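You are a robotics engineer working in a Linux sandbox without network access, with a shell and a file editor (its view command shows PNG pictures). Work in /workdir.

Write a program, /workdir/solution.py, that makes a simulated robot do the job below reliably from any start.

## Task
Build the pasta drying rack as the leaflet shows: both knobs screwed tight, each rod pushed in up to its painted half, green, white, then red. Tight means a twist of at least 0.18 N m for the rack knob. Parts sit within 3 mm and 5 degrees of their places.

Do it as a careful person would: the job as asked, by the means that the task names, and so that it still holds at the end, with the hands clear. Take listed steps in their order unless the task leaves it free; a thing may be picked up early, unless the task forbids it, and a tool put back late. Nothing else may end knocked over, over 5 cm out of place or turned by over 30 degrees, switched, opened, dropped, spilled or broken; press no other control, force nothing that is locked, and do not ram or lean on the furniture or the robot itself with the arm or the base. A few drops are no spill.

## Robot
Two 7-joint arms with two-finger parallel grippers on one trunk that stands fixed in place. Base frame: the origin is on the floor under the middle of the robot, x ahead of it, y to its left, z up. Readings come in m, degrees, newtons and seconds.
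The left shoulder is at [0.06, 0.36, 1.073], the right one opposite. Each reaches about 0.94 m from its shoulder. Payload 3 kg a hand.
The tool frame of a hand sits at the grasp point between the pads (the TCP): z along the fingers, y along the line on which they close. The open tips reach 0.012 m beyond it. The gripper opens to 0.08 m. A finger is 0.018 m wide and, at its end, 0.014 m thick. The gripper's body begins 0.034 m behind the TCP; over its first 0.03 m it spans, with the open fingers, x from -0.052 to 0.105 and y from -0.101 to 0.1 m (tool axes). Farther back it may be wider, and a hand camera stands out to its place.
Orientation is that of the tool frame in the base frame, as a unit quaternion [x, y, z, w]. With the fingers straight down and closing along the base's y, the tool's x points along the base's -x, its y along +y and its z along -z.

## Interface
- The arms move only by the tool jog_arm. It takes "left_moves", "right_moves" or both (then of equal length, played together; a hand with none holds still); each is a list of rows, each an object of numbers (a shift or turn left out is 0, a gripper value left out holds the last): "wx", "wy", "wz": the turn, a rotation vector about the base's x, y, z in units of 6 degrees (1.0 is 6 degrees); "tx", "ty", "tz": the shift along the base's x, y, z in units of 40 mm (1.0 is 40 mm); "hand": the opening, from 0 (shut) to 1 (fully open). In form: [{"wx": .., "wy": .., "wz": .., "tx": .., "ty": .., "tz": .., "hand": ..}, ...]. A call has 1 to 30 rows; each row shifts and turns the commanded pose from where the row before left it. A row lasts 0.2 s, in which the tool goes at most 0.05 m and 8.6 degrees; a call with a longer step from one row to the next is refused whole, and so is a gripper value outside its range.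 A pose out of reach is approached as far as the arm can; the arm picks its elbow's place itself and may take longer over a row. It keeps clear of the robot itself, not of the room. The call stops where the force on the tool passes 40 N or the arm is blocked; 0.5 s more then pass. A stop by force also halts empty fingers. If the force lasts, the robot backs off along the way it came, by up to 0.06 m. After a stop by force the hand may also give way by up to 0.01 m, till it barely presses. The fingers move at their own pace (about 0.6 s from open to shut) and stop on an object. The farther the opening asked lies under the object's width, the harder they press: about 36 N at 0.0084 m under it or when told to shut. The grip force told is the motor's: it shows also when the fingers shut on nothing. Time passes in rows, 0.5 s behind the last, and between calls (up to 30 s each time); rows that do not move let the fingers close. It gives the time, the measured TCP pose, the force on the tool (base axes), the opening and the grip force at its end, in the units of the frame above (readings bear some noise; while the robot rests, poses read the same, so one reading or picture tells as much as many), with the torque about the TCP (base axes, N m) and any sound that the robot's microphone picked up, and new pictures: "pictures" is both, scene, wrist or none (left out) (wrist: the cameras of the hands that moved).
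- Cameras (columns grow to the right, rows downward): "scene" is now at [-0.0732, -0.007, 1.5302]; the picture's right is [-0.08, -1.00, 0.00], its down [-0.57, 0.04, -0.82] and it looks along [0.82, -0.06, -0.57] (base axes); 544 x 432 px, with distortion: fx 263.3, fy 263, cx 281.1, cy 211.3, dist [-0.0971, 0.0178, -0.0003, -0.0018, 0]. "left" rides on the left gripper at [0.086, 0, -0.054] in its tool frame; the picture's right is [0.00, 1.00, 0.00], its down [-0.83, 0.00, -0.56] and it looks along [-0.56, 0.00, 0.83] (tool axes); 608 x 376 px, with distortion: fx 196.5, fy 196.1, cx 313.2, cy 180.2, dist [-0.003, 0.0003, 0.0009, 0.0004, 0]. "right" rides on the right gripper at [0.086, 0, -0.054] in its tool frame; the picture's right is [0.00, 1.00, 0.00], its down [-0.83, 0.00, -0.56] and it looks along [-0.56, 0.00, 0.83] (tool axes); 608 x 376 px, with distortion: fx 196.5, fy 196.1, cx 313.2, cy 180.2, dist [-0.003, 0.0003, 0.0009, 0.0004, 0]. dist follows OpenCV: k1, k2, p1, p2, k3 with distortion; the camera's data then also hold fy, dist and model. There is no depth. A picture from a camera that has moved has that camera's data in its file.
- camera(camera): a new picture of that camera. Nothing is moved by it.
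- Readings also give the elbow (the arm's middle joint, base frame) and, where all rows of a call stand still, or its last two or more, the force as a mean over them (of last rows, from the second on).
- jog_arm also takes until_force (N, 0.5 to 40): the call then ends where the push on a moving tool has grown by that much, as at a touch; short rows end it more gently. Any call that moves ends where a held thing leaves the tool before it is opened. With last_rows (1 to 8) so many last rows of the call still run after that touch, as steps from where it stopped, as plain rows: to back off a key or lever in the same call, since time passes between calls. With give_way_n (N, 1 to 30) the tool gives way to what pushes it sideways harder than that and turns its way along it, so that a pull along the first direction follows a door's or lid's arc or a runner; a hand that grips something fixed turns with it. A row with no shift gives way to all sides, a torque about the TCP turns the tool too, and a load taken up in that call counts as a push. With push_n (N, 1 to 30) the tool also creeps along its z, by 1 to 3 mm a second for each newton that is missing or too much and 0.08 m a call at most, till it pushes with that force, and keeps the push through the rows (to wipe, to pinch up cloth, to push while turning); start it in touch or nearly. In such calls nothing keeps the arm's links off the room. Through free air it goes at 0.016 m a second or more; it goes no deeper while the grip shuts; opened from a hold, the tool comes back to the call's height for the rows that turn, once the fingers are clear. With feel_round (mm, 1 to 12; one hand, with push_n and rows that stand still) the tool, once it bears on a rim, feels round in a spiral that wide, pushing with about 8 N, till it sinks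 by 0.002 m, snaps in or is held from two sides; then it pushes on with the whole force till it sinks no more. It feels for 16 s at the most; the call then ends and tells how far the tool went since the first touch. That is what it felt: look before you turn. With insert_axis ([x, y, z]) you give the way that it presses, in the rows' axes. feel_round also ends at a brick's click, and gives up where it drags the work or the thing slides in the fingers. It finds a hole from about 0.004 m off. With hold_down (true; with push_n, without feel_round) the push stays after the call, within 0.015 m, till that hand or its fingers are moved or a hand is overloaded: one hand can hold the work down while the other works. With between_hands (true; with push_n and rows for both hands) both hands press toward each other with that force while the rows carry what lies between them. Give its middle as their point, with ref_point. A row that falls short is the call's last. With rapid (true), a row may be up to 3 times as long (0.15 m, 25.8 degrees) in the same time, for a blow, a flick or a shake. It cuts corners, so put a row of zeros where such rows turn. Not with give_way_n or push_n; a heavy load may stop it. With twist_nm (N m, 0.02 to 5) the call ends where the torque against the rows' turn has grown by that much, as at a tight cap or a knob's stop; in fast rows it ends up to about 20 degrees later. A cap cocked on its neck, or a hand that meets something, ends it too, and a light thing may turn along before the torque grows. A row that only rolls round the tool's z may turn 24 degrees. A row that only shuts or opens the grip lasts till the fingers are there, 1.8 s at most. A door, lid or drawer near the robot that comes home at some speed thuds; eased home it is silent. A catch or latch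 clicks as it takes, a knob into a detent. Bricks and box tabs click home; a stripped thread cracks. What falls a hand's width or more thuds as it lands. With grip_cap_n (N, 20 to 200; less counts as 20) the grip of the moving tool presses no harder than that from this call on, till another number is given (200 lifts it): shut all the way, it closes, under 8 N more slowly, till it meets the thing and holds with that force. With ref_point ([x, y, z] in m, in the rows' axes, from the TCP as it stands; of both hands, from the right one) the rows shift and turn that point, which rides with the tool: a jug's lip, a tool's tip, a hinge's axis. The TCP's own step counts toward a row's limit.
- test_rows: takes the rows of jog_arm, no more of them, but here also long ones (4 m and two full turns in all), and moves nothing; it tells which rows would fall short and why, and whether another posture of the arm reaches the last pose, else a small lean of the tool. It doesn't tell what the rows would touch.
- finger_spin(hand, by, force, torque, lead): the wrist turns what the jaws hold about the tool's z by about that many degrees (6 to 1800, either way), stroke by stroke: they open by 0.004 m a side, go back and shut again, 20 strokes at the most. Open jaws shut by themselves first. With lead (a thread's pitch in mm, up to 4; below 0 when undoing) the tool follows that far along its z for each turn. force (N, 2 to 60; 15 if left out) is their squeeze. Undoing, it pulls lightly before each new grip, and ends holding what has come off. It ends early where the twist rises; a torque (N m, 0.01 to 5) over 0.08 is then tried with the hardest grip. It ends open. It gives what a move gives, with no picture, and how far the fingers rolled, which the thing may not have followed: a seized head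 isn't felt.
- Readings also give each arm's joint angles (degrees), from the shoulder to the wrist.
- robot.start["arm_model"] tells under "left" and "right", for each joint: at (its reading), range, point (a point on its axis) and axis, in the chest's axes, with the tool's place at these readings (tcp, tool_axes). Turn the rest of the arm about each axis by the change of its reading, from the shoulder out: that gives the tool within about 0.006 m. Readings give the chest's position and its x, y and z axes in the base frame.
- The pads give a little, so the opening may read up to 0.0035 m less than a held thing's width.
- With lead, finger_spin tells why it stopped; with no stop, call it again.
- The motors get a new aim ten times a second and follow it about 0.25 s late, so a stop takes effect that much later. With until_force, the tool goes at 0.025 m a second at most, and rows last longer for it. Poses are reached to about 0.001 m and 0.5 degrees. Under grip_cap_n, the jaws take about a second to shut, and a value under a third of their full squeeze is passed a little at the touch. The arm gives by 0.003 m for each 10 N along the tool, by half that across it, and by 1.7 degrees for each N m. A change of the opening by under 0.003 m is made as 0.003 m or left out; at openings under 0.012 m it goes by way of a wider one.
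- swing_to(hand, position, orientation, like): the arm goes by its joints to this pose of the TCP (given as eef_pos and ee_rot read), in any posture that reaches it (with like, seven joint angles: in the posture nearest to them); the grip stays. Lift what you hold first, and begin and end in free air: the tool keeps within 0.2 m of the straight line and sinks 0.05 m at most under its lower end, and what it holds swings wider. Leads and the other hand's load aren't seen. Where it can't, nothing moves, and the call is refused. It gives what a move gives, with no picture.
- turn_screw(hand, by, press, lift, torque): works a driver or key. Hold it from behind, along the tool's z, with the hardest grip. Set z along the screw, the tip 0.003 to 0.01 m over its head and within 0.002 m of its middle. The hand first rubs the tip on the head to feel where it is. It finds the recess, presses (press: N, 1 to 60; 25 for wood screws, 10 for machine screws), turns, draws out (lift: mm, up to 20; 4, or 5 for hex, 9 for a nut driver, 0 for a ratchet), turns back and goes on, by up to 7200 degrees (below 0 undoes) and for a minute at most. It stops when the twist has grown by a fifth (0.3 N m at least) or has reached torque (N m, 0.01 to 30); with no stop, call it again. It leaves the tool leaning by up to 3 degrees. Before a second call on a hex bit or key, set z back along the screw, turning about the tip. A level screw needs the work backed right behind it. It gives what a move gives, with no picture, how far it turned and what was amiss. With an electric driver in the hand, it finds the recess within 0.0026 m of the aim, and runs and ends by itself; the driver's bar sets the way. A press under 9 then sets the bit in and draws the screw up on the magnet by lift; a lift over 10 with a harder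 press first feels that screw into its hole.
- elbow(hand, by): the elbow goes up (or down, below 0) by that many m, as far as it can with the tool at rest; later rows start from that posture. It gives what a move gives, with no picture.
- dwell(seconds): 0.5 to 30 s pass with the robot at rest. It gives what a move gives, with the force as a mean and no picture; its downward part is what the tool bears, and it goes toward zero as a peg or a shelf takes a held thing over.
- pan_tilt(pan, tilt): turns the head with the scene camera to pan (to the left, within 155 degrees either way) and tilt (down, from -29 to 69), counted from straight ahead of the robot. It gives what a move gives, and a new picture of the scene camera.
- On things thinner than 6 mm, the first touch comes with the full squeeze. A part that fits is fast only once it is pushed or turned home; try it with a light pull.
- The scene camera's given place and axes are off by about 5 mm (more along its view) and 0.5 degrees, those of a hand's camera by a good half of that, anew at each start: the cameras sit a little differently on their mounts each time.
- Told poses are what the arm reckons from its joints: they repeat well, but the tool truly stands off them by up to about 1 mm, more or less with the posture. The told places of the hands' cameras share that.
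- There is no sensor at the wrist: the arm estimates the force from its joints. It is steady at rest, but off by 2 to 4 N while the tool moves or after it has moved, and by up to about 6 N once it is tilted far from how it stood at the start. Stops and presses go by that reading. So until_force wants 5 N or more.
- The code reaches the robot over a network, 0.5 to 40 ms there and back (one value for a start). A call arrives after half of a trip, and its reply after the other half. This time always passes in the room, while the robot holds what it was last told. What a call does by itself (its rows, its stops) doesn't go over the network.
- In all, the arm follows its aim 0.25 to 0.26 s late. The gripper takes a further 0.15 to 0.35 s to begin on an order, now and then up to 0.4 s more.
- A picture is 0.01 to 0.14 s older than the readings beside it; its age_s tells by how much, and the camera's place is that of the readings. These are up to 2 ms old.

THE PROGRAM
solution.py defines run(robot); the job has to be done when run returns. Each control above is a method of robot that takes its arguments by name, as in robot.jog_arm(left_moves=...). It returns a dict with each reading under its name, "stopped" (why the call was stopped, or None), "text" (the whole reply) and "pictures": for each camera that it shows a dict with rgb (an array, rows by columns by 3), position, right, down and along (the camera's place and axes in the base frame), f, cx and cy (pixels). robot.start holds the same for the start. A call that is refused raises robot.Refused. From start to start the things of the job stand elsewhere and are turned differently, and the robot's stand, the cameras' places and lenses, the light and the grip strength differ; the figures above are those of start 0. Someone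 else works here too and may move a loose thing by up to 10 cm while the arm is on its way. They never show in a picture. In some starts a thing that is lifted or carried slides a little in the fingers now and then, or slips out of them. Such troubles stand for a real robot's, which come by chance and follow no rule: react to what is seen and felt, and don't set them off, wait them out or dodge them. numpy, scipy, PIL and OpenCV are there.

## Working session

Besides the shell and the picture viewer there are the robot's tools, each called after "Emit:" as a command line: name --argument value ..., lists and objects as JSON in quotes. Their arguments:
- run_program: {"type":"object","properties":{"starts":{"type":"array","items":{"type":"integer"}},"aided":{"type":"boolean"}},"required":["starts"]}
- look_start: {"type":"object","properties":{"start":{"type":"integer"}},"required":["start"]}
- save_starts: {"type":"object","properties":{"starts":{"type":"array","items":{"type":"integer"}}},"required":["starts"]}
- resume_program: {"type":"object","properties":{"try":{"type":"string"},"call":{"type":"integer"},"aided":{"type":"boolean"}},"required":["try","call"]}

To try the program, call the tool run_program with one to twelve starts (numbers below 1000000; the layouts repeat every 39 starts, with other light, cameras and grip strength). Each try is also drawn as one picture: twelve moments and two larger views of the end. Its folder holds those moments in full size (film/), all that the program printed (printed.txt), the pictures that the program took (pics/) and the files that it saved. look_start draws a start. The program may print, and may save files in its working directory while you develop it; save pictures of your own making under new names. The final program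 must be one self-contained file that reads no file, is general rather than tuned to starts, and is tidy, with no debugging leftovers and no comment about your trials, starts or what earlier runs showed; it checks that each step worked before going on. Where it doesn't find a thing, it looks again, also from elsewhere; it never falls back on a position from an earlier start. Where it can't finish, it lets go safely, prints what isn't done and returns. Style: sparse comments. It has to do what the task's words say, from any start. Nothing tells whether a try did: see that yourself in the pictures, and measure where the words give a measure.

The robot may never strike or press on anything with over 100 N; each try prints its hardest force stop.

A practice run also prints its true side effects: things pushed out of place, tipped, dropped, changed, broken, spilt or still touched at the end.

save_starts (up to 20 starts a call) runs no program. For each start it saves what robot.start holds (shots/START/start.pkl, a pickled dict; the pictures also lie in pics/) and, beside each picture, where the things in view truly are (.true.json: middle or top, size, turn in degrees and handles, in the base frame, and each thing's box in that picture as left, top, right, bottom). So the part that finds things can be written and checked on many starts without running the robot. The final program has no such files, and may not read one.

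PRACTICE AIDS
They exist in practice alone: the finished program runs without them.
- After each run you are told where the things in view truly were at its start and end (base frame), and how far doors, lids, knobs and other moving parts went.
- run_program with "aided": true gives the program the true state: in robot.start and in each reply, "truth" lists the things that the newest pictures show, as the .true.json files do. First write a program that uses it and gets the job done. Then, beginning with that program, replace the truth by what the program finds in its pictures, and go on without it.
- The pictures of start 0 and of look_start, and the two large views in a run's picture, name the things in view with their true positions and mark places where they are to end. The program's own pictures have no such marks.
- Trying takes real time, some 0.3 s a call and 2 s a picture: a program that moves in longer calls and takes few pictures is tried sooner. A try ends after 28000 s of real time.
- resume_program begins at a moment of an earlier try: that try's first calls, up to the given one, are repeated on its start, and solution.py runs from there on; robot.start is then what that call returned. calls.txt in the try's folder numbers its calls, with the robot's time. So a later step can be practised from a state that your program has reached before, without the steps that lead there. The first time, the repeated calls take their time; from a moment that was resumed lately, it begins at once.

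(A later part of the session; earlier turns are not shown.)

```bash
cd /workdir; cat src/d_arm.py src/x_run.py; cat devlog.py; ls src
```

```text
# ---------------------------------------------------------------- arms

class Failed(Exception):
    """A step did not work out and may be tried again."""


def tool_pose(position, yaw=0, lean=0, side=0):
    """Fingers down, then leaning their tips forward and to the left, then turned about the vertical."""
    return move(position) @ turn(Z, yaw) @ turn(X, side) @ turn(Y, 180 - lean)


class Arm:
    def __init__(self, job, name, side):
        self.job, self.name, self.side = job, name, side
        self.shoulder = np.array([0.06, 0.36 * side, 1.073])
        self.rest = tool_pose((0.48, 0.5 * side, 1.1))
        self.aim = self.pose
        self.sag = np.zeros(6)
        self.held = self.grip = None
        self.greys = []
        picture = job.state['pictures'][name]
        camera = move(picture['position'])
        camera[:3, :3] = np.array([picture['right'], picture['down'], picture['along']]).T
        self.mount = inverse(self.pose) @ camera

    @property
    def pose(self):
        pose = move(self.job.state[self.name + '_eef_pos'])
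        pose[:3, :3] = Rotation.from_quat(self.job.state[self.name + '_ee_rot']).as_matrix()
        return pose

    @property
    def opening(self):
        return self.job.state[self.name + '_opening']

    def spare(self, *poses):
        """How much reach is left at the farthest of these poses."""
        def left_over(pose):
            wrist = apply(pose, -0.207 * Z) - self.shoulder
            along = wrist @ pose[:3, 2]
            return 0.716 - np.hypot(along, norm(wrist - along * pose[:3, 2]) - 0.088)
        return min(map(left_over, poses))

    def choose(self, holds, poses):
        """The first hold on a part that reaches all its poses with ease, else the one that reaches best."""
        return max(holds, key=lambda hold: min(0.012, self.spare(*(pose @ hold for pose in poses))))

    def within_reach(self, pose):
        way = unit((self.shoulder - place(pose)) * [1, 1, 0])
        return move(1.3 * max(0.015 - self.spare(pose), 0) * way) @ pose

    def bearing(self, point):
        return np.degrees(np.arctan2(*(point - self.shoulder)[1::-1]))

    def approach(self, tool, back=0):
        """The way to any pose: turning and then leaning the tool in free air, and from there coming down on it."""
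        bearing, normal = self.bearing(place(tool)), np.cross(-Z, tool[:3, 2])
        lean = turn(unit(normal), np.degrees(np.arctan2(norm(normal), -tool[2, 2])))
        hub = self.shoulder + apply(turn(Z, bearing), (0.54, 0, 0.06))
        middle = bearing - 45 * self.side
        yaw = middle + (heading(inverse(lean) @ tool) - middle) % 360 - 180
        before = move(-back, 0, 0.045) @ tool
        return ([tool_pose(hub, middle), tool_pose(hub, yaw), move(hub - place(tool)) @ tool],
                [raised(before, TABLE + 0.31 - before[2, 3]), before, raised(tool, 0.045), tool])

    def exact(self, pose):
        """The aim that ends at this pose, given how the arm last stood off its aim."""
        return move(place(pose) - self.sag[:3]) @ turn(-self.sag[3:]) @ move(-place(pose)) @ pose

    def rows(self, poses, step=0.048, spin=8.4):
        rows = []
        for pose in poses:
            shift, rotation = place(pose) - place(self.aim), rotation_between(self.aim, pose)
            count = int(np.ceil(max(norm(shift) / step, norm(rotation) / spin, 1)))
            values = np.r_[shift / 0.04, rotation / 6] / count
            rows += [dict(zip(('tx', 'ty', 'tz', 'wx', 'wy', 'wz'), values.tolist())) for _ in range(count)]
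            self.aim = pose
        return rows

    def can_go(self, poses):
        aim, rows = self.aim, self.rows(poses, 1, 180)
        self.aim = aim
        return 'every row is in reach' in self.job.robot.test_rows(**{self.name + '_moves': rows})['text']

    def call(self, name, **arguments):
        try:
            reply = self.job.state = getattr(self.job.robot, name)(**arguments)
        except self.job.robot.Refused as refusal:
            self.aim = self.pose
            raise Failed(f'the {self.name} arm refused: {refusal}')
        if self.held:
            self.held.pose = self.pose @ self.grip
            if 'left the tool' in reply['text'] or self.opening < 0.003:
                self.held, self.aim = None, self.pose
                raise Failed('a part slipped out of the fingers')
        return reply

    def jog(self, rows, **options):
        """Plays rows. False if they ended at the touch or twist that was asked for."""
        for first in range(0, len(rows), 30):
            reply = self.call('jog_arm', **{self.name + '_moves': rows[first:first + 30]}, **options)
            short = 'out of reach' in reply['text']
            if reply['stopped'] or short:
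                self.aim = self.pose
                if short or 'asked' not in reply['text']:
                    raise Failed(f"the {self.name} arm {'fell short' if short else 'was stopped'}")
                return False
        return True

    def go(self, *poses, step=0.048, spin=8.4, opening=None, **options):
        rows = self.rows(poses, step, spin)
        if opening is not None:
            rows[0]['hand'] = opening / 0.08
        return self.jog(rows, **options)

    def bring(self, *poses, **options):
        """Moves the held part through poses of its own."""
        return self.go(*(self.exact(pose @ inverse(self.grip)) for pose in poses), **options)

    def slide(self, shift, **options):
        return self.go(move(shift) @ self.aim, **options)

    def press(self, shift, force, step=0.004):
        """Goes straight on until it touches. True if it did."""
        start = self.aim
        if self.slide(shift, step=step, until_force=force):
            return False
        self.aim = move(unit(shift) * ((place(self.pose) - place(start)) @ unit(shift))) @ start
        return True

    def feel(self, *poses):
        """Goes slowly where there may be something in the way."""
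        if not self.go(*poses, step=0.01, until_force=12):
            raise Failed(f'the {self.name} hand met something')

    def fingers(self, opening):
        self.jog([{'hand': opening / 0.08}])

    def shut_on(self, width):
        self.fingers(0)
        if not -0.0035 < self.opening - width < 0.0025:
            raise Failed('the grip missed')

    def release(self, opening):
        """Opens, and draws the fingers back along themselves."""
        self.held = None
        self.jog([{'hand': opening / 0.08}] + self.rows([self.aim @ move(-0.04 * Z)], 0.02))

    def unwind(self):
        """Turns the tool back in free air if it points far from its usual way."""
        if self.aim[2, 2] > -0.55 or abs(heading(self.aim)) < 60:
            turning, descent = self.approach(self.aim)
            self.go(descent[0], *turning[::-1])

    def park(self):
        """Goes up and back to its resting place, and takes up its plain posture."""
        self.unwind()
        x, y, z = place(self.aim)
        if norm(place(self.aim) - place(self.rest)) > 0.01:
            self.go(move(max(min(0.6 - x, 0), -0.08), 0, max(1.08 - z, 0)) @ self.aim, self.rest)
        self.straighten()

    def straighten(self):
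        angles = self.job.state[self.name + '_joint angles']
        if max(abs(angles[2]), abs(angles[4])) > 45 and self.pose[0, 3] < 0.63 and self.pose[2, 3] > 1.05:
            self.call('swing_to', hand=self.name, position=place(self.rest).tolist(), like=[0, -20, 0, 135, 0, 60, 0],
                      orientation=Rotation.from_matrix(self.rest[:3, :3]).as_quat().tolist())
            self.aim = self.pose

    def withdraw(self):
        """Backs out of whatever it was at, and parks."""
        if not self.held:
            self.fingers(min(self.opening + 0.008, 0.08))
            way = -0.04 * self.aim[:3, 2]
        elif self.held.kind is ROD_KIND:
            way = -0.13 * self.held.pose[:3, 0] * (self.aim[0, 3] > 0.6)
        else:
            way = 0.07 * Z
        for motion in (lambda: self.slide(way, step=0.02), self.park, self.straighten):
            with contextlib.suppress(Failed):
                motion()

    def look(self):
        """Lets the arm come to rest, notes how it stands off its aim, and takes a picture."""
        self.call('dwell', seconds=0.5)
        off = np.r_[place(self.pose) - place(self.aim), rotation_between(self.aim, self.pose)]
        limit = np.repeat([0.002, 0.6], 3)
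        self.sag = np.clip(off, -limit, limit)
        picture = self.job.robot.camera(camera=self.name)['pictures'][self.name]
        arms = sorted(self.job.arms, key=lambda arm: arm is not self)
        hands = [Thing(gripper(arm.opening), arm.pose) for arm in arms]
        return View(picture, self.pose @ self.mount, hands, self.job.scene, self.greys)


def run(robot):
    Job(robot).build()

# ======================================================== development logging
import pickle, time, traceback, sys
def say(*a):
    with open('log.txt', 'a') as f: print(*a, file=f)
def fm(v, k=1): return '[' + ' '.join(('%.' + str(k) + 'f') % x for x in v) + ']'
class Spy:
    def __init__(s, robot): s.r = robot; s.start = robot.start; s.n = 0; s.last = robot.start; s.truth = {}; s.Refused = robot.Refused; s.job = None
    def where(s):
        f = sys._getframe(2); out = []
        while f:
            if isinstance(f.f_locals.get('self'), Job) and f.f_code.co_name not in ('call', 'attempt', 'build'): out.append(f.f_code.co_name)
            f = f.f_back
        return '/'.join(out[::-1][-2:])
    def __getattr__(s, name):
        def f(**kw):
            L = getattr(s.r, name)(**kw); s.n += 1; tag = s.where()
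            if name == 'test_rows':
                if 'every row' not in L['text']: say(s.n, 'test', L['text'][:150])
                return L
            if name == 'camera':
                h = kw['camera']; p = dict(L['pictures'][h]); p.update(cam=h, tag=tag, n=s.n, truth=L.get('truth'))
                p['state'] = {k: v for k, v in s.last.items() if k not in ('pictures', 'arm_model', 'truth')}
                p['png'] = cv2.imencode('.png', p.pop('rgb'))[1]
                j = s.job; p['mount'] = getattr(j, h).mount; p['scene'] = [(label(t), t.pose) for t in j.scene]
                pickle.dump(p, open('snap_%03d.pkl' % s.n, 'wb'))
                if L.get('truth'): s.truth = L['truth']
                say(s.n, 'look', h, tag)
                return L
            s.last = L
            if name == 'dwell': return L
            h = kw.get('hand') or ('left' if 'left_moves' in kw else 'right')
            known = ('t:', 'left_', 'right_', 'chest', 'head', 'left joints allow', 'right joints allow')
            extra = ' | '.join(l for l in L['text'].split('\n') if not l.startswith(known))
            aim = getattr(s.job, h).aim; R = np.eye(4); R[:3, :3] = Rotation.from_quat(L[h + '_ee_rot']).as_matrix(); p = np.array(L[h + '_eef_pos'])
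            say(s.n, 't%.0f' % L['t'], h[0], tag, fm(p * 1000), 'e', fm((p - place(aim)) * 1000), fm(rotation_between(aim, R)), 'F', fm(L[h + '_contact_force'], 0),
                'Tz', L[h + '_wrist_torque'][2], 'o%.1f' % (L[h + '_opening'] * 1000), 'q', fm(L[h + '_joint angles'], 0), extra)
            return L
        return f
def label(t):
    for k, v in dict(base=BASE, post=POST, rail=RAIL, knob=KNOB, green=ROD[GREEN], white=ROD[WHITE], red=ROD[RED], rod=ROD[OTHER], pboard=POST_BOARD, rboard=RAIL_BOARD, dboard=ROD_BOARD).items():
        if t.solids is v: return k
TRUE = dict(base='pasta rack base', post='rack post', rail='rack rail', knob='rack knob', green='green drying rod', white='white drying rod', red='red drying rod', rod='white drying rod', pboard='post board', rboard='rail board', dboard='rod board')
def error(t):
    k = label(t); T = [x for x in SPY.truth if x['name'] == TRUE[k]]
    c = apply(t.pose, Z * dict(post=0.1145, knob=0.0135).get(k, 0))
    if not T: return fm(c * 1000, 0) + ' %.1f' % heading(t.pose)
    x = min(T, key=lambda x: norm(np.array(x['centre']) - c)); d = (c - x['centre']) * 1000
    if k == 'base' or 'board' in k: d = d[:2]
    return 'err' + fm(d) + ('' if k == 'knob' else ' %.1f' % ((heading(t.pose) - x['yaw'] - 90 + 45) % 90 - 45)) + (' tilt%d' % x['tilt'] if x['tilt'] % 90 else '')
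_fit = fit
def fit(views, things, scene, freedoms, *a, **kw):
    t0 = time.process_time(); before = [t.pose for t in things]; r = _fit(views, things, scene, freedoms, *a, **kw)
    say('      fit %.1fs' % (time.process_time() - t0), '%.2f' % r, '; '.join('%s d%.1f %s' % (label(t), t.distance(b) * 1000, error(t)) for t, b in list(zip(things, before)) if t is things[0] or any(t is a.held for a in SPY.job.arms) or len(views) > 3 and 'board' in label(t)))
    return r
_init = Job.__init__
def _spy_init(self, robot): robot.job = self; _init(self, robot)
Job.__init__ = _spy_init
_failed = Failed.__init__
def _say_failed(self, *a): say('FAILED', *a); _failed(self, *a)
Failed.__init__ = _say_failed
_run = run
def run(robot):
    global SPY
    SPY = Spy(robot)
    try: _run(SPY)
    except Exception as e:
        say(traceback.format_exc()); print('CRASH', repr(e)[:100], 'at call', SPY.n)
    for a in (SPY.job.left, SPY.job.right): say('mount', a.name, fm(place(a.mount) * 1000))
a_head.py
b_shapes.py
c_vision.py
d_arm.py
e_job.py
x_run.py
```

```bash
cd /workdir; head -c 29000 src/e_job.py
```

```text
# ---------------------------------------------------------------- the job

SEEN, FAINT = 0.5, 0.35
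ROD_ORDER = [GREEN] * 2 + [WHITE] * 3 + [RED] * 2
NUDGES = [np.array([x, y, 0]) * 0.003 for x, y in ((0, 0), (0, 0), (1, 0), (-1, 0), (0, 1), (0, -1))]
THREAD_PITCH, THREAD_LENGTH, KNOB_GRIP = 0.00125, 0.0075, 0.018
RAIL_HOLD = tool_pose((0, HOLE_PITCH / 2, 0.009), 90, -35)
ROLLS = (0, 20, 40, 55)
PLAY = 0.008
SIDES = [turn(Y, tip) @ turn(Z, yaw) for tip in (0, -90) for yaw in (0, 90, -90, 180)]
FREE_SPOTS = [move(*at, 0) @ turn(Z, yaw) for at in ((-0.18, 0.53), (-0.235, 0)) for yaw in (170, 90)]


def carry_along(group, pose):
    change = pose @ inverse(group[0].pose)
    for thing in group:
        thing.pose = change @ thing.pose


class Job:
    def __init__(self, robot):
        self.robot, self.state = robot, robot.start
        self.arms = self.left, self.right = Arm(self, 'left', 1), Arm(self, 'right', -1)
        # A group is a thing on the table, followed by the parts that it carries.
        self.groups = [[Thing(solids, move(0, 0, TABLE))] for solids in (BASE, POST_BOARD, ROD_BOARD, RAIL_BOARD)]
        self.rack, post_tray, rod_tray, rail_tray = self.groups
        self.base, *self.boards = (group[0] for group in self.groups)
        self.posts, self.knobs = (
            [Part(solids, kind, post_tray, move(*at, slot_height), self.base, move(0, y, seat_height))
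             for at, y in zip(slots, (-SOCKET_Y, SOCKET_Y))]
            for solids, kind, slots, slot_height, seat_height in (
                (POST, POST_KIND, HOLDERS, HOLDER_TOP - TENON, SOCKET_FLOOR),
                (KNOB, KNOB_KIND, PEDESTALS, PEDESTAL_TOP, RAIL_TOP)))
        self.rail = Part(RAIL, RAIL_KIND, rail_tray, move(0, 0, RAIL_REST), self.base, move(0, 0, RAIL_HEIGHT))
        self.rods = [Part(ROD[OTHER], ROD_KIND, rod_tray, move(0, y, ROD_REST), self.base) for y in CRADLES]
        self.scene = [thing for group in self.groups for thing in group]
        self.last_overview = None, None
        self.to_turn, self.free_spots = 0, []

    def other(self, arm):
        return self.right if arm is self.left else self.left

    def holder(self):
        return next((arm for arm in self.arms if arm.held), None)

    def regroup(self, part, group=None):
        for other in self.groups:
            if part in other:
                other.remove(part)
        if group is not None:
            group.append(part)

    # ---- finding things

    def align(self, views, group, spreads, span=16, need=SEEN):
        """Fits a group as one piece. Keeps the result only if the pictures bear it out."""
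        before = group[0].pose
        if fit(views, group, self.scene, [Freedom(group, spreads, before)], span) > need:
            return True
        carry_along(group, before)
        return False

    def find(self, views, group, around, reach):
        """Searches the table for a group that stands on its first member."""
        lead = group[0]
        before = lead.pose
        in_the_way = [self.base] if lead.solids is RAIL_BOARD else []
        for pose in search(views, lead.solids, move(0, 0, TABLE), around, reach, range(-30, 31, 3), in_the_way):
            carry_along(group, pose)
            if self.align(views, group, (8, 12, 0, 0, 0, 1.5), 20):
                return True
        carry_along(group, before)
        return False

    def survey(self):
        """Finds the kit, and from several sides of it how the hand cameras sit on their mounts."""
        left, right = self.arms
        right.go(tool_pose((0.56, -0.25, 1.1), 10), opening=0.08)
        left.go(tool_pose((0.6, 0.2, 1.1)), opening=0.08)
        shots = {arm: [arm.look()] for arm in self.arms}
        for views in shots.values():
            fit(views, [], [], [Freedom(views, (2.5, 2.5, 5, 0, 0, 0))], 12, pads=True)
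        self.keep_mounts(shots)
        missing = self.groups
        for y in (None, 0.35, 0.05):
            if y is not None:
                left.go(tool_pose((0.58, y, 1.16)))
                shots[left].append(left.look())
            missing = [g for g in missing if not self.find(shots[left] + shots[right], g, (0.78, 0.1), 0.5)]
            if not missing:
                break
        else:
            raise Failed('the kit was not found')
        for arm, at, yaw, lean in ((left, (-0.16, 0.12, 0.3), -50, 12), (right, (-0.2, -0.26, 0.27), 50, 15),
                                   (right, (-0.24, -0.36, 0.24), -10, 10), (left, (-0.17, 0.03, 0.26), 45, 10)):
            arm.go(arm.within_reach(tool_pose(place(self.base.pose) + at, yaw, lean)))
            shots[arm].append(arm.look())
        views = shots[left] + shots[right]
        self.read_rods(shots[right])
        freedoms = ([Freedom(own, (1.5, 1.5, 2, 0.25, 0.25, 0.25)) for own in shots.values()]
                    + [Freedom(group, (3, 3, 0, 0, 0, 0.5), group[0].pose) for group in self.groups]
                    + [Freedom([self.rail], (1, 2, 0, 0, 0, 0.3))]
                    + [Freedom([view], (0.3, 0.3, 0.3, 0.05, 0.05, 0.05)) for view in views])
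        if fit(views, [t for t in self.scene if t not in self.knobs], self.scene, freedoms, 8, pads=True) < SEEN:
            raise Failed('the pictures of the kit do not agree')
        for own in freedoms[-len(views):]:
            own.shift(-own.used)
        self.keep_mounts(shots)
        self.free_spots = [move(place(self.base.pose)) @ spot for spot in FREE_SPOTS]
        right.park()

    @staticmethod
    def keep_mounts(shots):
        for arm, views in shots.items():
            arm.mount = inverse(views[0].hands[0].pose) @ views[0].pose

    def read_rods(self, views):
        """Tells the rods by the colour of their painted halves, and gives each its hole."""
        def colour_of(rod):
            paint = apply(rod.pose, np.outer(np.linspace(-0.1, -0.03, 8), X))
            votes = dict.fromkeys(ROD_ORDER, 0)
            for view in views:
                seen = view.read(view.project(paint)[0][None])[0][view.shows(paint)]
                for colour in votes:
                    votes[colour] += view.likeness(seen, colour).sum()
            return max(votes, key=votes.get)

        self.locate(views, self.rods[0].tray)
        colours = {rod: colour_of(rod) for rod in self.rods}
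        self.rods.sort(key=lambda rod: (ROD_ORDER.index(colours[rod]), -rod.pose[1, 3]))
        if [colours[rod] for rod in self.rods] != ROD_ORDER:
            raise Failed('the colours of the rods are not clear')
        for hole, rod in enumerate(self.rods):
            rod.solids, rod.seat = ROD[colours[rod]], move(0, (3 - hole) * HOLE_PITCH, RAIL_HEIGHT)

    def overview(self):
        """Looks at the rack and the parts on its left from above."""
        if self.last_overview[0] is not self.state:
            self.right.park()
            self.left.go(self.left.within_reach(tool_pose(place(self.base.pose) + (-0.19, 0.12, 0.32), 0, 24)))
            views = [self.left.look()]
            self.last_overview = self.state, views
            self.locate(views, self.rack)
        return self.last_overview[1]

    def look_down(self, spot):
        """Two views of a place on the table, from above the height of the rack."""
        arm = self.left if spot[1] > self.base.pose[1, 3] - 0.13 else self.right
        self.other(arm).park()
        views = []
        for yaw in (-35, 35):
            arm.go(arm.within_reach(swung(tool_pose((spot[0] - 0.1, spot[1], TABLE + 0.32)), spot, yaw)))
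            views.append(arm.look())
        return views

    def locate(self, views, group):
        """Makes sure of where the rack or a board stands, which may have been moved."""
        lead = group[0]
        carry_along(group, raised(lead.pose, TABLE - lead.pose[2, 3]))
        if not (self.align(views, group, (3, 3, 0, 0, 0, 0.7)) or self.align(views, group, (12, 12, 0, 0, 0, 4), 28)
                or self.find(views, group, place(lead.pose), 0.14)):
            raise Failed('the rack or a board is not to be seen')

    # ---- handling parts

    def pick(self, arm, part, hold, opening, spreads, above):
        """Comes down on a part, looking once more just before, and grips it."""
        if part in part.tray:
            part.slot = inverse(part.tray[0].pose) @ part.pose
            self.regroup(part)
        for _ in range(3):
            before = part.pose
            arm.go(part.pose @ move(above) @ hold, opening=opening)
            if not self.align([arm.look()], [part], spreads, 24, FAINT):
                raise Failed('a part is not where it was')
            if part.distance(before) < 0.005:
                break
        arm.go(arm.exact(part.pose @ move(above / 2) @ hold), arm.exact(part.pose @ hold), step=0.0125)
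        arm.shut_on(part.width(hold))
        off = inverse(part.pose @ hold) @ arm.pose
        arm.grip = inverse(hold @ move(off[0, 3], 0, off[2, 3]) @ turn(Y, rotation_between(np.eye(4), off)[1]))
        arm.held = part

    def see_grip(self, arm, views):
        """Measures how the part has slid and turned between the pads, by a little or by a lot."""
        part, tries = arm.held, []
        starts = [(tilt, 3, 1.2, 12) for tilt in (0, 2.5, -2.5, 5, 7.5, 10)] + [(0, 6, 4, 24), (0, 14, 8, 44)]
        for tilt, slide, swing, span in starts:
            part.pose = arm.pose @ turn(Y, tilt) @ arm.grip
            freedom = Freedom([part], (slide, 0.3, slide, 0.1, swing, 0.1), arm.pose)
            share = fit(views, [part], self.scene, [freedom], span)
            tries.append((share - 0.002 * span - 0.008 * abs(tilt), part.pose))
            if share > 0.92:
                break
        share, part.pose = max(tries, key=lambda tried: tried[0])
        if share < FAINT:
            raise Failed('the held part cannot be made out')
        arm.grip = inverse(arm.pose) @ part.pose

    def gauge(self, arm):
        """Measures the held part against the rack, from the holding hand and from the other one."""
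        views, part = [arm.look(), self.other(arm).look()], arm.held
        self.locate(views, self.rack)
        self.see_grip(arm, views)
        freedoms = [Freedom(self.rack, (1.5, 1, 1, 0, 0, 0.3), self.base.pose),
                    Freedom([part], (1.5, 0.3, 1.5, 0.1, 0.7, 0.1), arm.pose),
                    Freedom(views[1:], (1.5, 1.5, 1.5, 0.15, 0.15, 0.15))]
        fit(views, self.rack + [part], self.scene, freedoms, 8)
        arm.grip = inverse(arm.pose) @ part.pose

    def line_up(self, arm, offset):
        """Holds the part at an offset from its seat, and corrects until it is seen to be there."""
        part = arm.held
        for _ in range(3):
            arm.bring(part.goal @ offset)
            self.gauge(arm)
            if part.distance(part.goal @ offset) < 0.005:
                return

    def put_down(self, arm, rim, stand_off):
        """Lowers the held part into its seat, trying about it if it lands on the rim."""
        part = arm.held
        for nudge in NUDGES:
            self.line_up(arm, move(stand_off))
            arm.bring(raised(part.goal, stand_off[2]), move(nudge) @ raised(part.goal, rim + 0.01), step=0.012)
            start = arm.aim
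            for force in (6, 9):
                arm.press((part.goal[2, 3] - part.pose[2, 3] - 0.005) * Z, force)
                left_over = part.pose[2, 3] - part.goal[2, 3]
                if left_over < 0.003:
                    self.regroup(part, self.rack)
                    return
                if left_over > rim - 0.006:
                    break
            arm.go(start, step=0.015)
        raise Failed('a part does not go in')

    def confirm(self, part, spreads):
        """Checks from above that a part sits in its seat."""
        self.regroup(part)
        views = self.overview()
        part.pose = part.goal
        if not self.align(views, [part], spreads) or part.distance(part.goal) > 0.004:
            raise Failed('a part does not sit at its place')
        part.pose = part.goal
        self.regroup(part, self.rack)

    # ---- stray parts

    def spot(self, views, part, around):
        """Searches the pictures for a part that lies loose under or near a pose. True if it is there."""
        others = [thing for thing in self.scene if thing is not part and thing not in self.boards]
        tries = [(0.7, part.pose, False)]
        for lying, floor in itertools.product(part.kind.lies, (0, BOARD_TOP, PEDESTAL_TOP)):
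            rest = raised(lying, TABLE + floor)
            under = raised(level(around), -around[2, 3]) @ rest
            for part.pose in (under, *search(views, part.solids, rest, place(around), 0.2, range(0, 360, 5), others)):
                share = fit(views, [part], self.scene, [Freedom([part], (6, 6, 6, 4, 4, 4))])
                plain, whole = (sum(Edges(view, part, scene, 1).clear.sum() for view in views)
                                for scene in (self.scene, []))
                points = part.outline()
                if points[:, 2].min() > TABLE - 0.004 and not any(t.contains([points.mean(0)]) for t in others):
                    tries.append((share * min(0.3 + plain / max(whole, 1), 1), part.pose, True))
        _, part.pose, found = max(tries, key=lambda tried: tried[0])
        return found

    def seek(self, part):
        """Looks for a stray part in its slot, in its seat, where it was last, and to either side."""
        last = part.pose
        spots = [(part.home, part.tray), (part.goal, self.rack), (last, None)]
        spots.sort(key=lambda spot: norm(place(spot[0] - last)[:2]) if spot[1] else 0.15)
        for pose, group in spots + [(self.base.pose @ move(-0.06, y, 0), None) for y in (0.32, -0.32)]:
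            views = self.look_down(place(pose))
            if group:
                self.locate(views, group)
                part.pose = pose = part.goal if group is self.rack else part.home
                if self.align(views, [part], (4, 4, 3, 1, 1, 1), 12, 0.7) and part.distance(pose) < 0.009:
                    return self.regroup(part, group)
            if self.spot(views, part, pose):
                return
        raise Failed('a part is lost')

    def is_clear(self, part, hold, tool):
        """Whether the open hand, and the part in it, touch nothing else at this pose of the tool."""
        hand = Thing(gripper(round(part.width(hold) + PLAY, 3)), tool)
        load = Thing(part.solids, tool @ inverse(hold))
        if hand.outline()[:, 2].min() < TABLE + 0.002 or hand.meets(load, *(set(self.scene) - {part})):
            return False
        load.pose = raised(load.pose, 0.005)
        return not load.meets(*(set(self.scene) - {part, part.tray[0]}))

    def way_to(self, arm, part, hold, pose):
        """A free way for the arm to the part in this pose, from above or from the front, if there is one."""
        for back in (0, 0.1, 0.2):
            turning, descent = arm.approach(pose @ hold, back)
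            way = descent[::-1] + turning[-1:]
            if (way[0][2, 2] < 0.05 and arm.spare(*way) > 0.008
                    and all(self.is_clear(part, hold, tool) for leg in zip(way, way[1:]) for tool in between(*leg))
                    and arm.can_go(turning + descent)):
                return turning, descent
        return None

    def resting_places(self, part):
        return [part.home] + [spot @ lie for lie in part.kind.lies for spot in self.free_spots]

    def plan_retrieval(self, part):
        """The arm, the part's pose, the hold, the way, and the place to take it to, which is None for its seat."""
        def awkward(tool):
            return tool[2, 2] + 0.03 * tool[0, 0]

        @functools.cache
        def way_of(index):
            return self.way_to(takes[index][0], part, *takes[index][1:3])

        kind, takes = part.kind, []
        for (rank, grip), side, lean, back in itertools.product(
                enumerate(kind.grips), SIDES, range(-60, 61, 10), (0, 0.003, 0.006)):
            hold = move(grip) @ side @ tool_pose((0, 0, 0), 0, lean) @ move(-back * Z)
            for pose in (part.pose @ twin for twin in kind.twins if part.width(hold) < 0.04):
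                tool = pose @ hold
                if abs(tool[2, 1]) < 0.2 and tool[2, 2] < -0.45 and self.is_clear(part, hold, tool):
                    cost = awkward(tool) + abs(tool[2, 1]) + 20 * back + 0.03 * rank
                    takes += [(arm, hold, pose, cost) for arm in self.arms]
        for target in [None] * (kind is POST_KIND or kind is RAIL_KIND) + self.resting_places(part):
            end = raised(part.goal, 0.04) if target is None else target
            for index in np.argsort([cost + 0.35 * awkward(end @ hold) for _, hold, _, cost in takes]):
                arm, hold, pose, _ = takes[index]
                if (target is not None or arm is self.left) and self.way_to(arm, part, hold, end) and way_of(index):
                    return arm, pose, hold, way_of(index), target
        raise Failed('a part lies where it cannot be taken')

    def retrieve(self, part):
        """Finds a stray part, and takes it on toward its seat or back to its slot, if need be by way of a free spot."""
        for _ in range(4):
            self.seek(part)
            if part in part.tray + self.rack:
                return
            arm, part.pose, hold, (turning, descent), target = self.plan_retrieval(part)
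            self.other(arm).park()
            opening = part.width(hold) + PLAY
            arm.go(*turning, descent[0], opening=opening)
            arm.feel(*descent[1:3])
            self.pick(arm, part, hold, opening, (2, 2, 2, 1, 1, 1), 0.045 * part.pose[2, :3])
            arm.feel(*descent[2::-1])
            arm.go(*turning[::-1])
            if target is None:
                arm.go(*arm.approach(part.goal @ hold)[0])
                return
            self.lay_down(arm, target)
        raise Failed('a part does not stay in its slot')

    def lay_down(self, arm, target=None):
        """Sets the held part down, in its slot if the hold allows it."""
        part, hold = arm.held, inverse(arm.grip)
        if target is None:
            target = next((p for p in self.resting_places(part) if self.way_to(arm, part, hold, p)), part.home)
        in_slot = np.allclose(target, part.home)
        self.other(arm).park()
        turning, descent = self.way_to(arm, part, hold, target) or arm.approach(target @ hold)
        arm.go(*turning, descent[0])
        arm.feel(*descent[1:3])
        with contextlib.suppress(Failed):
            views = [arm.look()]
            if in_slot:
                self.locate(views, part.tray)
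                target = part.home
            self.see_grip(arm, views)
        for nudge in NUDGES[1:] + [2 * nudge for nudge in NUDGES[2:]]:
            arm.bring(raised(part.pose, 0.005), move(nudge) @ raised(target, 0.04), step=0.01)
            arm.press(-0.043 * Z, 6)
            if part.pose[2, 3] - target[2, 3] < 0.02:
                break
        arm.release(arm.opening + PLAY)
        arm.park()

    # ---- base, posts and rail

    def draw_base_near(self):
        """Draws the base by its collar toward the robot until the rail can be set on it."""
        arm = self.left
        hold = tool_pose((0, SOCKET_Y, COLLAR_TOP + 0.001), -180, -15)

        def lacking():
            return 0.004 - arm.spare(raised(self.rail.goal, 0.046) @ RAIL_HOLD)

        if lacking() < 0.003:
            return
        way = [tool_pose(place(self.base.pose) + at, yaw, lean)
               for at, yaw, lean in (((-0.2, 0.06, 0.32), -60, 0), ((-0.14, 0.06, 0.3), -180, -15))]
        arm.go(*way, opening=0.056)
        for _ in range(3):
            arm.go(self.base.pose @ move(-0.02, -0.02, 0.1) @ hold)
            self.locate([arm.look()], self.rack)
            if lacking() < 0.003:
                break
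            arm.go(*(arm.exact(raised(self.base.pose @ hold, z)) for z in (0.03, 0)), step=0.02)
            arm.shut_on(self.base.width(hold))
            self.base.pose = move(place(self.base.pose) - 1.05 * lacking() * X)
            arm.go(arm.exact(self.base.pose @ hold), step=0.004, spin=1)
            arm.fingers(0.056)
            arm.slide(0.03 * Z)
        arm.go(*way[::-1])
        if lacking() > 0.004:
            raise Failed('the base stays out of reach')

    def set_post(self, post):
        arm, eye = self.arms
        if post in post.tray:
            self.locate(self.overview(), post.tray)
            holds = [tool_pose((0, 0, POST_TOP + 0.017), yaw, lean)
                     for yaw, lean in ((-15, 15), (-20, 22), (-30, 29), (-38, 36))]
            hold = arm.choose(holds, [post.pose, raised(post.pose, 0.075), post.goal, raised(post.goal, 0.06)])
            arm.go(move(-0.06, 0, 0.08) @ post.pose @ hold, opening=0.04)
            self.pick(arm, post, hold, 0.04, (4, 4, 0, 0, 0, 0.2), 0.05 * Z)
            arm.slide(0.075 * Z, step=0.015)
            self.see_grip(arm, [arm.look()])
            arm.bring(move(-0.03, -0.07, post.goal[2, 3] + 0.075 - post.pose[2, 3]) @ level(post.pose))
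        if arm.held:
            stand_off = np.array([-0.004 * np.clip(np.degrees(np.arccos(-arm.grip[2, 2])) - 15, 0, 21), 0, 0.06])
            arm.bring(post.goal @ move(stand_off + 0.015 * Z))
            eye.go(eye.within_reach(post.goal @ tool_pose((-0.13, -0.18, 0.24), 55, 30)))
            self.put_down(arm, TENON, stand_off)
            arm.release(0.04)
            arm.slide(0.03 * Z - 0.03 * X)
            arm.unwind()
        self.confirm(post, (1, 1, 8, 0.3, 0.3, 1))

    def set_rail(self, rail):
        arm, eye = self.arms
        if rail in rail.tray:
            self.locate(self.overview(), rail.tray)
            arm.go(tool_pose(place(rail.pose) + 0.24 * Z - 0.03 * X, 45), rail.pose @ tool_pose(0.15 * Z, 90),
                   opening=0.048)
            self.pick(arm, rail, RAIL_HOLD, 0.048, (3, 4, 0, 0, 0, 1), 0.08 * Z)
            arm.slide(0.05 * Z, step=0.0125)
            self.see_grip(arm, [arm.look()])
        if arm.held:
            arm.bring(move(-0.14, 0, 0.065) @ rail.goal, move(-0.03, 0, 0.06) @ rail.goal)
            eye.go(eye.within_reach(self.base.pose @ tool_pose((-0.15, -0.26, 0.32), 45, 40)))
            self.put_down(arm, 0.034, 0.046 * Z)
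            arm.release(0.048)
            arm.slide(0.03 * Z - 0.015 * X)
            arm.unwind()
            arm.go(rail.goal @ tool_pose((-0.15, 0.11, 0.1), 45))
        self.confirm(rail, (1, 1, 8, 1.5, 0.3, 0.3))

    # ---- knobs

    def start_knob(self, knob):
        """Sets a knob on its stud and gives it the first turn."""
        arm, eye = self.arms
        ahead = arm.bearing(place(knob.goal)) - heading(knob.goal)

        def over(height, yaw):
            return move(0, 0, THREAD_LENGTH + height) @ turn(Z, ahead + yaw)

        if not arm.held:
            self.locate(self.overview(), knob.tray)
            holds = [tool_pose(KNOB_GRIP * Z, 0, lean) for lean in (0, 12, 22, 30, 36, 40)]
            hold = arm.choose(holds, [knob.goal @ over(0.015, yaw) for yaw in (-20, 20)])
            knob.pose = move(place(knob.pose)) @ turn(Z, -1.5 * np.degrees(np.arccos(-hold[2, 2])))
            arm.go(move(-0.02, 0.02, 0.18) @ knob.pose @ hold, opening=0.056)
            self.pick(arm, knob, hold, 0.056, (4, 4, 0, 0, 0, 0), 0.05 * Z)
            arm.slide(0.04 * Z, step=0.01)
            arm.slide(0.2 * Z)
        arm.bring(move(-0.06, 0, 0) @ knob.goal @ over(0.035, 0))
        eye.go(eye.within_reach(knob.goal @ tool_pose((-0.1, -0.2, 0.09), 60, 40)))
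        self.line_up(arm, over(0.015, 20))
        arm.bring(knob.goal @ over(0.008, 20), step=0.004)
        arm.press(-0.013 * Z, 5, 0.002)
        arm.go(*(swung(arm.aim, place(knob.pose), -yaw) for yaw in (20, 40)))
        arm.release(0.048)
        knob.pose, self.to_turn = knob.goal @ over(0, -20), 360 * THREAD_LENGTH / THREAD_PITCH - 40
        self.regroup(knob, self.rack)

    def sweep(self, arm, knob):
        """The widest swing of a hand about a stud: its size, the lean and the yaw it begins at."""
        centre, side = apply(knob.goal, (KNOB_GRIP + THREAD_LENGTH) * Z), np.sign(knob.seat[1, 3])
        sweeps = [(0, 0, 0)]
        for lean in (0, 15, 25, 35, 45):
            yaws = [yaw for yaw in arm.bearing(centre) + arm.side * np.arange(-80 if lean else -170, 81, 2)
                    if arm.spare(tool_pose(centre, yaw, lean)) > 0.007
                    and (lean <= 25 or side * (yaw - heading(knob.goal)) < 55)]
            if yaws:
                sweeps.append((np.ptp(yaws), lean, max(yaws)))
        return max(sweeps, key=lambda sweep: sweep[0] - sweep[1])

    def knob_gap(self, arm, knob):
        """Looks how far a knob stands above the rail."""
        at = place(knob.goal)
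        arm.go(move(at) @ turn(Z, arm.bearing(at)) @ tool_pose((-0.07, 0, 0.075), 0, 25), opening=0.048)
        views = [arm.look()]
        self.regroup(knob)
        self.locate(views, self.rack)
        knob.pose = raised(knob.goal, THREAD_LENGTH / 2)
        if not self.align(views, [knob], (0.3, 0.3, 4, 0, 0, 0)):
            raise Failed('a knob is not on its stud')
        self.regroup(knob, self.rack)
        return knob.pose[2, 3] - knob.goal[2, 3]

    def set_knob(self, knob):
        if knob not in self.rack:
            self.start_knob(knob)
        arm = max(self.arms, key=lambda arm: self.sweep(arm, knob)[0] + 20 * arm.side)
        self.other(arm).park()
        self.to_turn = max(self.to_turn, 360 * self.knob_gap(arm, knob) / THREAD_PITCH - 300)
        widest, lean, first = self.sweep(arm, knob)
        if widest < 20:
            raise Failed('a knob is out of reach')

        def at(yaw):
            height = THREAD_PITCH * max(round(self.to_turn / 360), 0)
            return tool_pose(apply(knob.goal, (KNOB_GRIP + height) * Z) - arm.sag[:3], first - yaw, lean)

        def stroke(size, spin, twist):
            """Turns the knob, then opens and swings back. True if the twist rose on the way."""
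            arm.shut_on(knob.width(move(KNOB_GRIP * Z)))
            half, whole = (swung(arm.aim, place(arm.aim), -yaw) for yaw in (size / 2, size))
            free = arm.jog(arm.rows([half, whole], spin=spin), twist_nm=twist)
            self.to_turn -= size / 2 - rotation_between(half, arm.aim)[2]
            back = arm.rows([move(place(at(0)) - place(arm.aim)) @ arm.aim, at(size / 2), at(0)], spin=20)
            arm.jog([{'hand': 0.6}] + back, rapid=True)
            return not free

        arm.go(at(widest / 2) @ move(-0.04 * Z), at(widest / 2), at(0), step=0.02)
        while self.to_turn > 16:
            stroke(min(widest, self.to_turn - 6), 8.4, 0.35)
        # The twist reading is rough, so it takes several rises to be sure of the seat.
        rises = 0
        while rises < (2 if self.to_turn < -25 else 4) and self.to_turn > -200:
            rises += stroke(16, 2, 0.3)
        stroke(16, 2, 0.45)
        arm.go(at(widest / 2), at(widest / 2) @ move(-0.04 * Z))
        if self.knob_gap(arm, knob) > 0.0015:
            raise Failed('a knob is not down yet')
        knob.pose = knob.goal

    # ---- rods

    def plan_rod(self, rod):
        """The arm, its hold and its roll about the rod at the board that reach both board and hole best."""
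        def merit(plan):
            arm, hold, before, after = plan
            spare = arm.spare(level(rod.pose) @ turn(X, before) @ hold, rod.goal @ turn(X, after) @ hold)
            return min(spare, 0.02) - 0.003 * (arm is self.left) + 0.05 * hold[0, 3] - 0.00005 * after + 0.001 * before

        rolls = [(self.right, 0, roll) for roll in ROLLS] + [(self.left, roll, 0) for roll in (0, -6)]
        return max(((arm, tool_pose((PAINT_END - back, 0, 0.0035), 0, 20), before, after)
                    for arm, before, after in rolls for back in (0.055, 0.066, 0.076)), key=merit)[:3]

    def fetch_rod(self, rod):
        arm, hold, roll = self.plan_rod(rod)
        self.other(arm).park()
        rod.pose = level(rod.pose) @ turn(X, roll)
        x, grip = self.base.pose[0, 3], rod.pose @ hold
        arm.go(move(x - 0.22 - arm.aim[0, 3], 0, 1.04 - arm.aim[2, 3]) @ arm.aim,
               move(x - 0.22 - grip[0, 3], 0, 0.16) @ grip, opening=0.023)
        self.locate([arm.look()], rod.tray)
        self.pick(arm, rod, hold, 0.023, (4, 3, 0, 0, 0, 1), 0.07 * Z)
        arm.slide(0.04 * Z, step=0.012)
        self.see_grip(arm, [arm.look()])
        arm.bring(move(min(x - 0.19 - rod.pose[0, 3], 0), 0, 0.11) @ rod.pose)
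        return arm

    def has_entered(self, arm):
        """Whether the held rod's tip is in its hole, and is not pushing the rack over."""
        rod, base = arm.held, self.base.pose
        hole = place(rod.goal)
        seen = self.align([arm.look()], self.rack, (5, 2, 0, 0.1, 2, 2), 24)
        pushed = norm(place(rod.goal) - hole)
        carry_along(self.rack, base)
        if not seen or pushed > 0.004:
            return False
        self.gauge(arm)
        tip = apply(inverse(rod.goal) @ rod.po
```

```bash
cd /workdir; tail -c +29001 src/e_job.py
```

```text
se, ROD_HALF * X)
        return tip[0] > -0.007 and norm(tip[1:]) < 0.005

    def enter_rod(self, arm):
        """Brings the held rod to its hole and pushes it in."""
        rod, eye = arm.held, self.other(arm)
        clear = ROD_HALF + RAIL_HALF[0] + 0.01

        def spare(roll):
            return arm.spare(rod.goal @ turn(X, roll) @ inverse(arm.grip))

        def before(back, aside=(0, 0, 0)):
            return move(aside - back * X) @ turn(X, roll)

        roll = max(ROLLS, key=lambda roll: min(spare(roll), 0.02) - 0.00005 * roll)
        arm.bring(rod.goal @ before(clear + 0.04, 0.045 * Z))
        eye.go(eye.within_reach(rod.goal @ tool_pose((-0.11, 0.19 * eye.side, 0.12), -65 * eye.side, 40)))
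        for nudge in NUDGES:
            self.line_up(arm, before(clear + 0.005, 0.018 * Z))
            arm.bring(*(rod.goal @ before(clear - gone, np.roll(nudge, 1)) for gone in (-0.005, 0.004, 0.023)),
                      step=0.005)
            if self.has_entered(arm):
                break
            arm.slide(-0.025 * rod.pose[:3, 0], step=0.01)
        else:
            raise Failed('a rod does not go in')
        beyond_reach = 1.3 * max(0.007 - spare(roll), 0)
        arm.bring(rod.goal @ before(beyond_reach + 0.012), step=0.015)
        arm.bring(rod.goal @ before(beyond_reach - 0.0028), step=0.004)
        arm.release(0.02)
        self.regroup(rod, self.rack)

    def face_rod(self, arm, rod):
        self.other(arm).park()
        arm.go(arm.within_reach(rod.goal @ tool_pose((-0.135, 0, 0.085), 0, 20)))
        return [arm.look()]

    def rod_gap(self, views, rod):
        """How far a rod's painted half is seen to stand off the rail."""
        self.regroup(rod)
        self.locate(views, self.rack)
        tries = []
        for back in np.arange(0, 0.11, 0.01):
            rod.pose = rod.goal @ turn(Y, -2) @ move(-back * X)
            share = fit(views, [rod], self.scene, [Freedom([rod], (5, 0.3, 0.3, 0, 0.2, 0.5))])
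            tries.append((share - back, rod.pose))
        share, rod.pose = max(tries, key=lambda tried: tried[0])
        if share < SEEN:
            raise Failed('a rod is not in its hole')
        self.regroup(rod, self.rack)
        return -(inverse(rod.goal) @ rod.pose)[0, 3]

    def set_rod(self, rod):
        def behind(back):
            return rod.goal @ tool_pose((-ROD_HALF - 0.0125 - back, 0, 0), 0, 20)

        arm = pusher = max(self.arms, key=lambda arm: arm.spare(behind(0)))
        if rod not in self.rack:
            arm = self.holder() or self.fetch_rod(rod)
            self.enter_rod(arm)
        gap = self.rod_gap(self.face_rod(arm, rod), rod)
        if gap > 0.0018:
            self.other(pusher).park()
            pusher.go(raised(behind(gap + 0.02), 0.06), opening=0)
            pusher.feel(behind(gap + 0.02))
            pusher.go(pusher.exact(behind(-0.002)), step=0.005)
            pusher.slide(-0.03 * X)
            if self.rod_gap(self.face_rod(pusher, rod), rod) > 0.0028:
                raise Failed('a rod stands off the rail')

    # ---- the whole

    def attempt(self, step, *parts):
        """Does a step, and after a mishap clears up and does it again."""
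        for again in range(6):
            try:
                if again:
                    for arm in self.arms:
                        arm.withdraw()
                if again > 1 and self.holder():
                    self.lay_down(self.holder())
                for part in parts:
                    if not self.holder() and part not in part.tray + self.rack:
                        self.retrieve(part)
                step(*parts)
                return True
            except Failed as trouble:
                print('Trouble:', trouble)
        return False

    def steps(self):
        yield 'finding the kit', self.survey
        yield 'drawing the base near', self.draw_base_near
        for side, post in zip(('right', 'left'), self.posts):
            yield f'{side} post', self.set_post, post
        yield 'rail', self.set_rail, self.rail
        for side, knob in zip(('right', 'left'), self.knobs):
            yield f'{side} knob', self.set_knob, knob
        for hole, rod in enumerate(self.rods, 1):
            yield f'rod {hole}', self.set_rod, rod
        for rod in self.rods:
            yield 'last check of the rods', self.set_rod, rod

    def build(self):
        left_undone = [step[0] for step in itertools.dropwhile(lambda step: self.attempt(*step[1:]), self.steps())]
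        for arm in self.arms:
            with contextlib.suppress(Failed):
                if left_undone:
                    arm.withdraw()
                if arm.held:
                    self.lay_down(arm)
                arm.park()
        print('Not done: ' + ', '.join(dict.fromkeys(left_undone)) if left_undone else 'The rack is built.')
```

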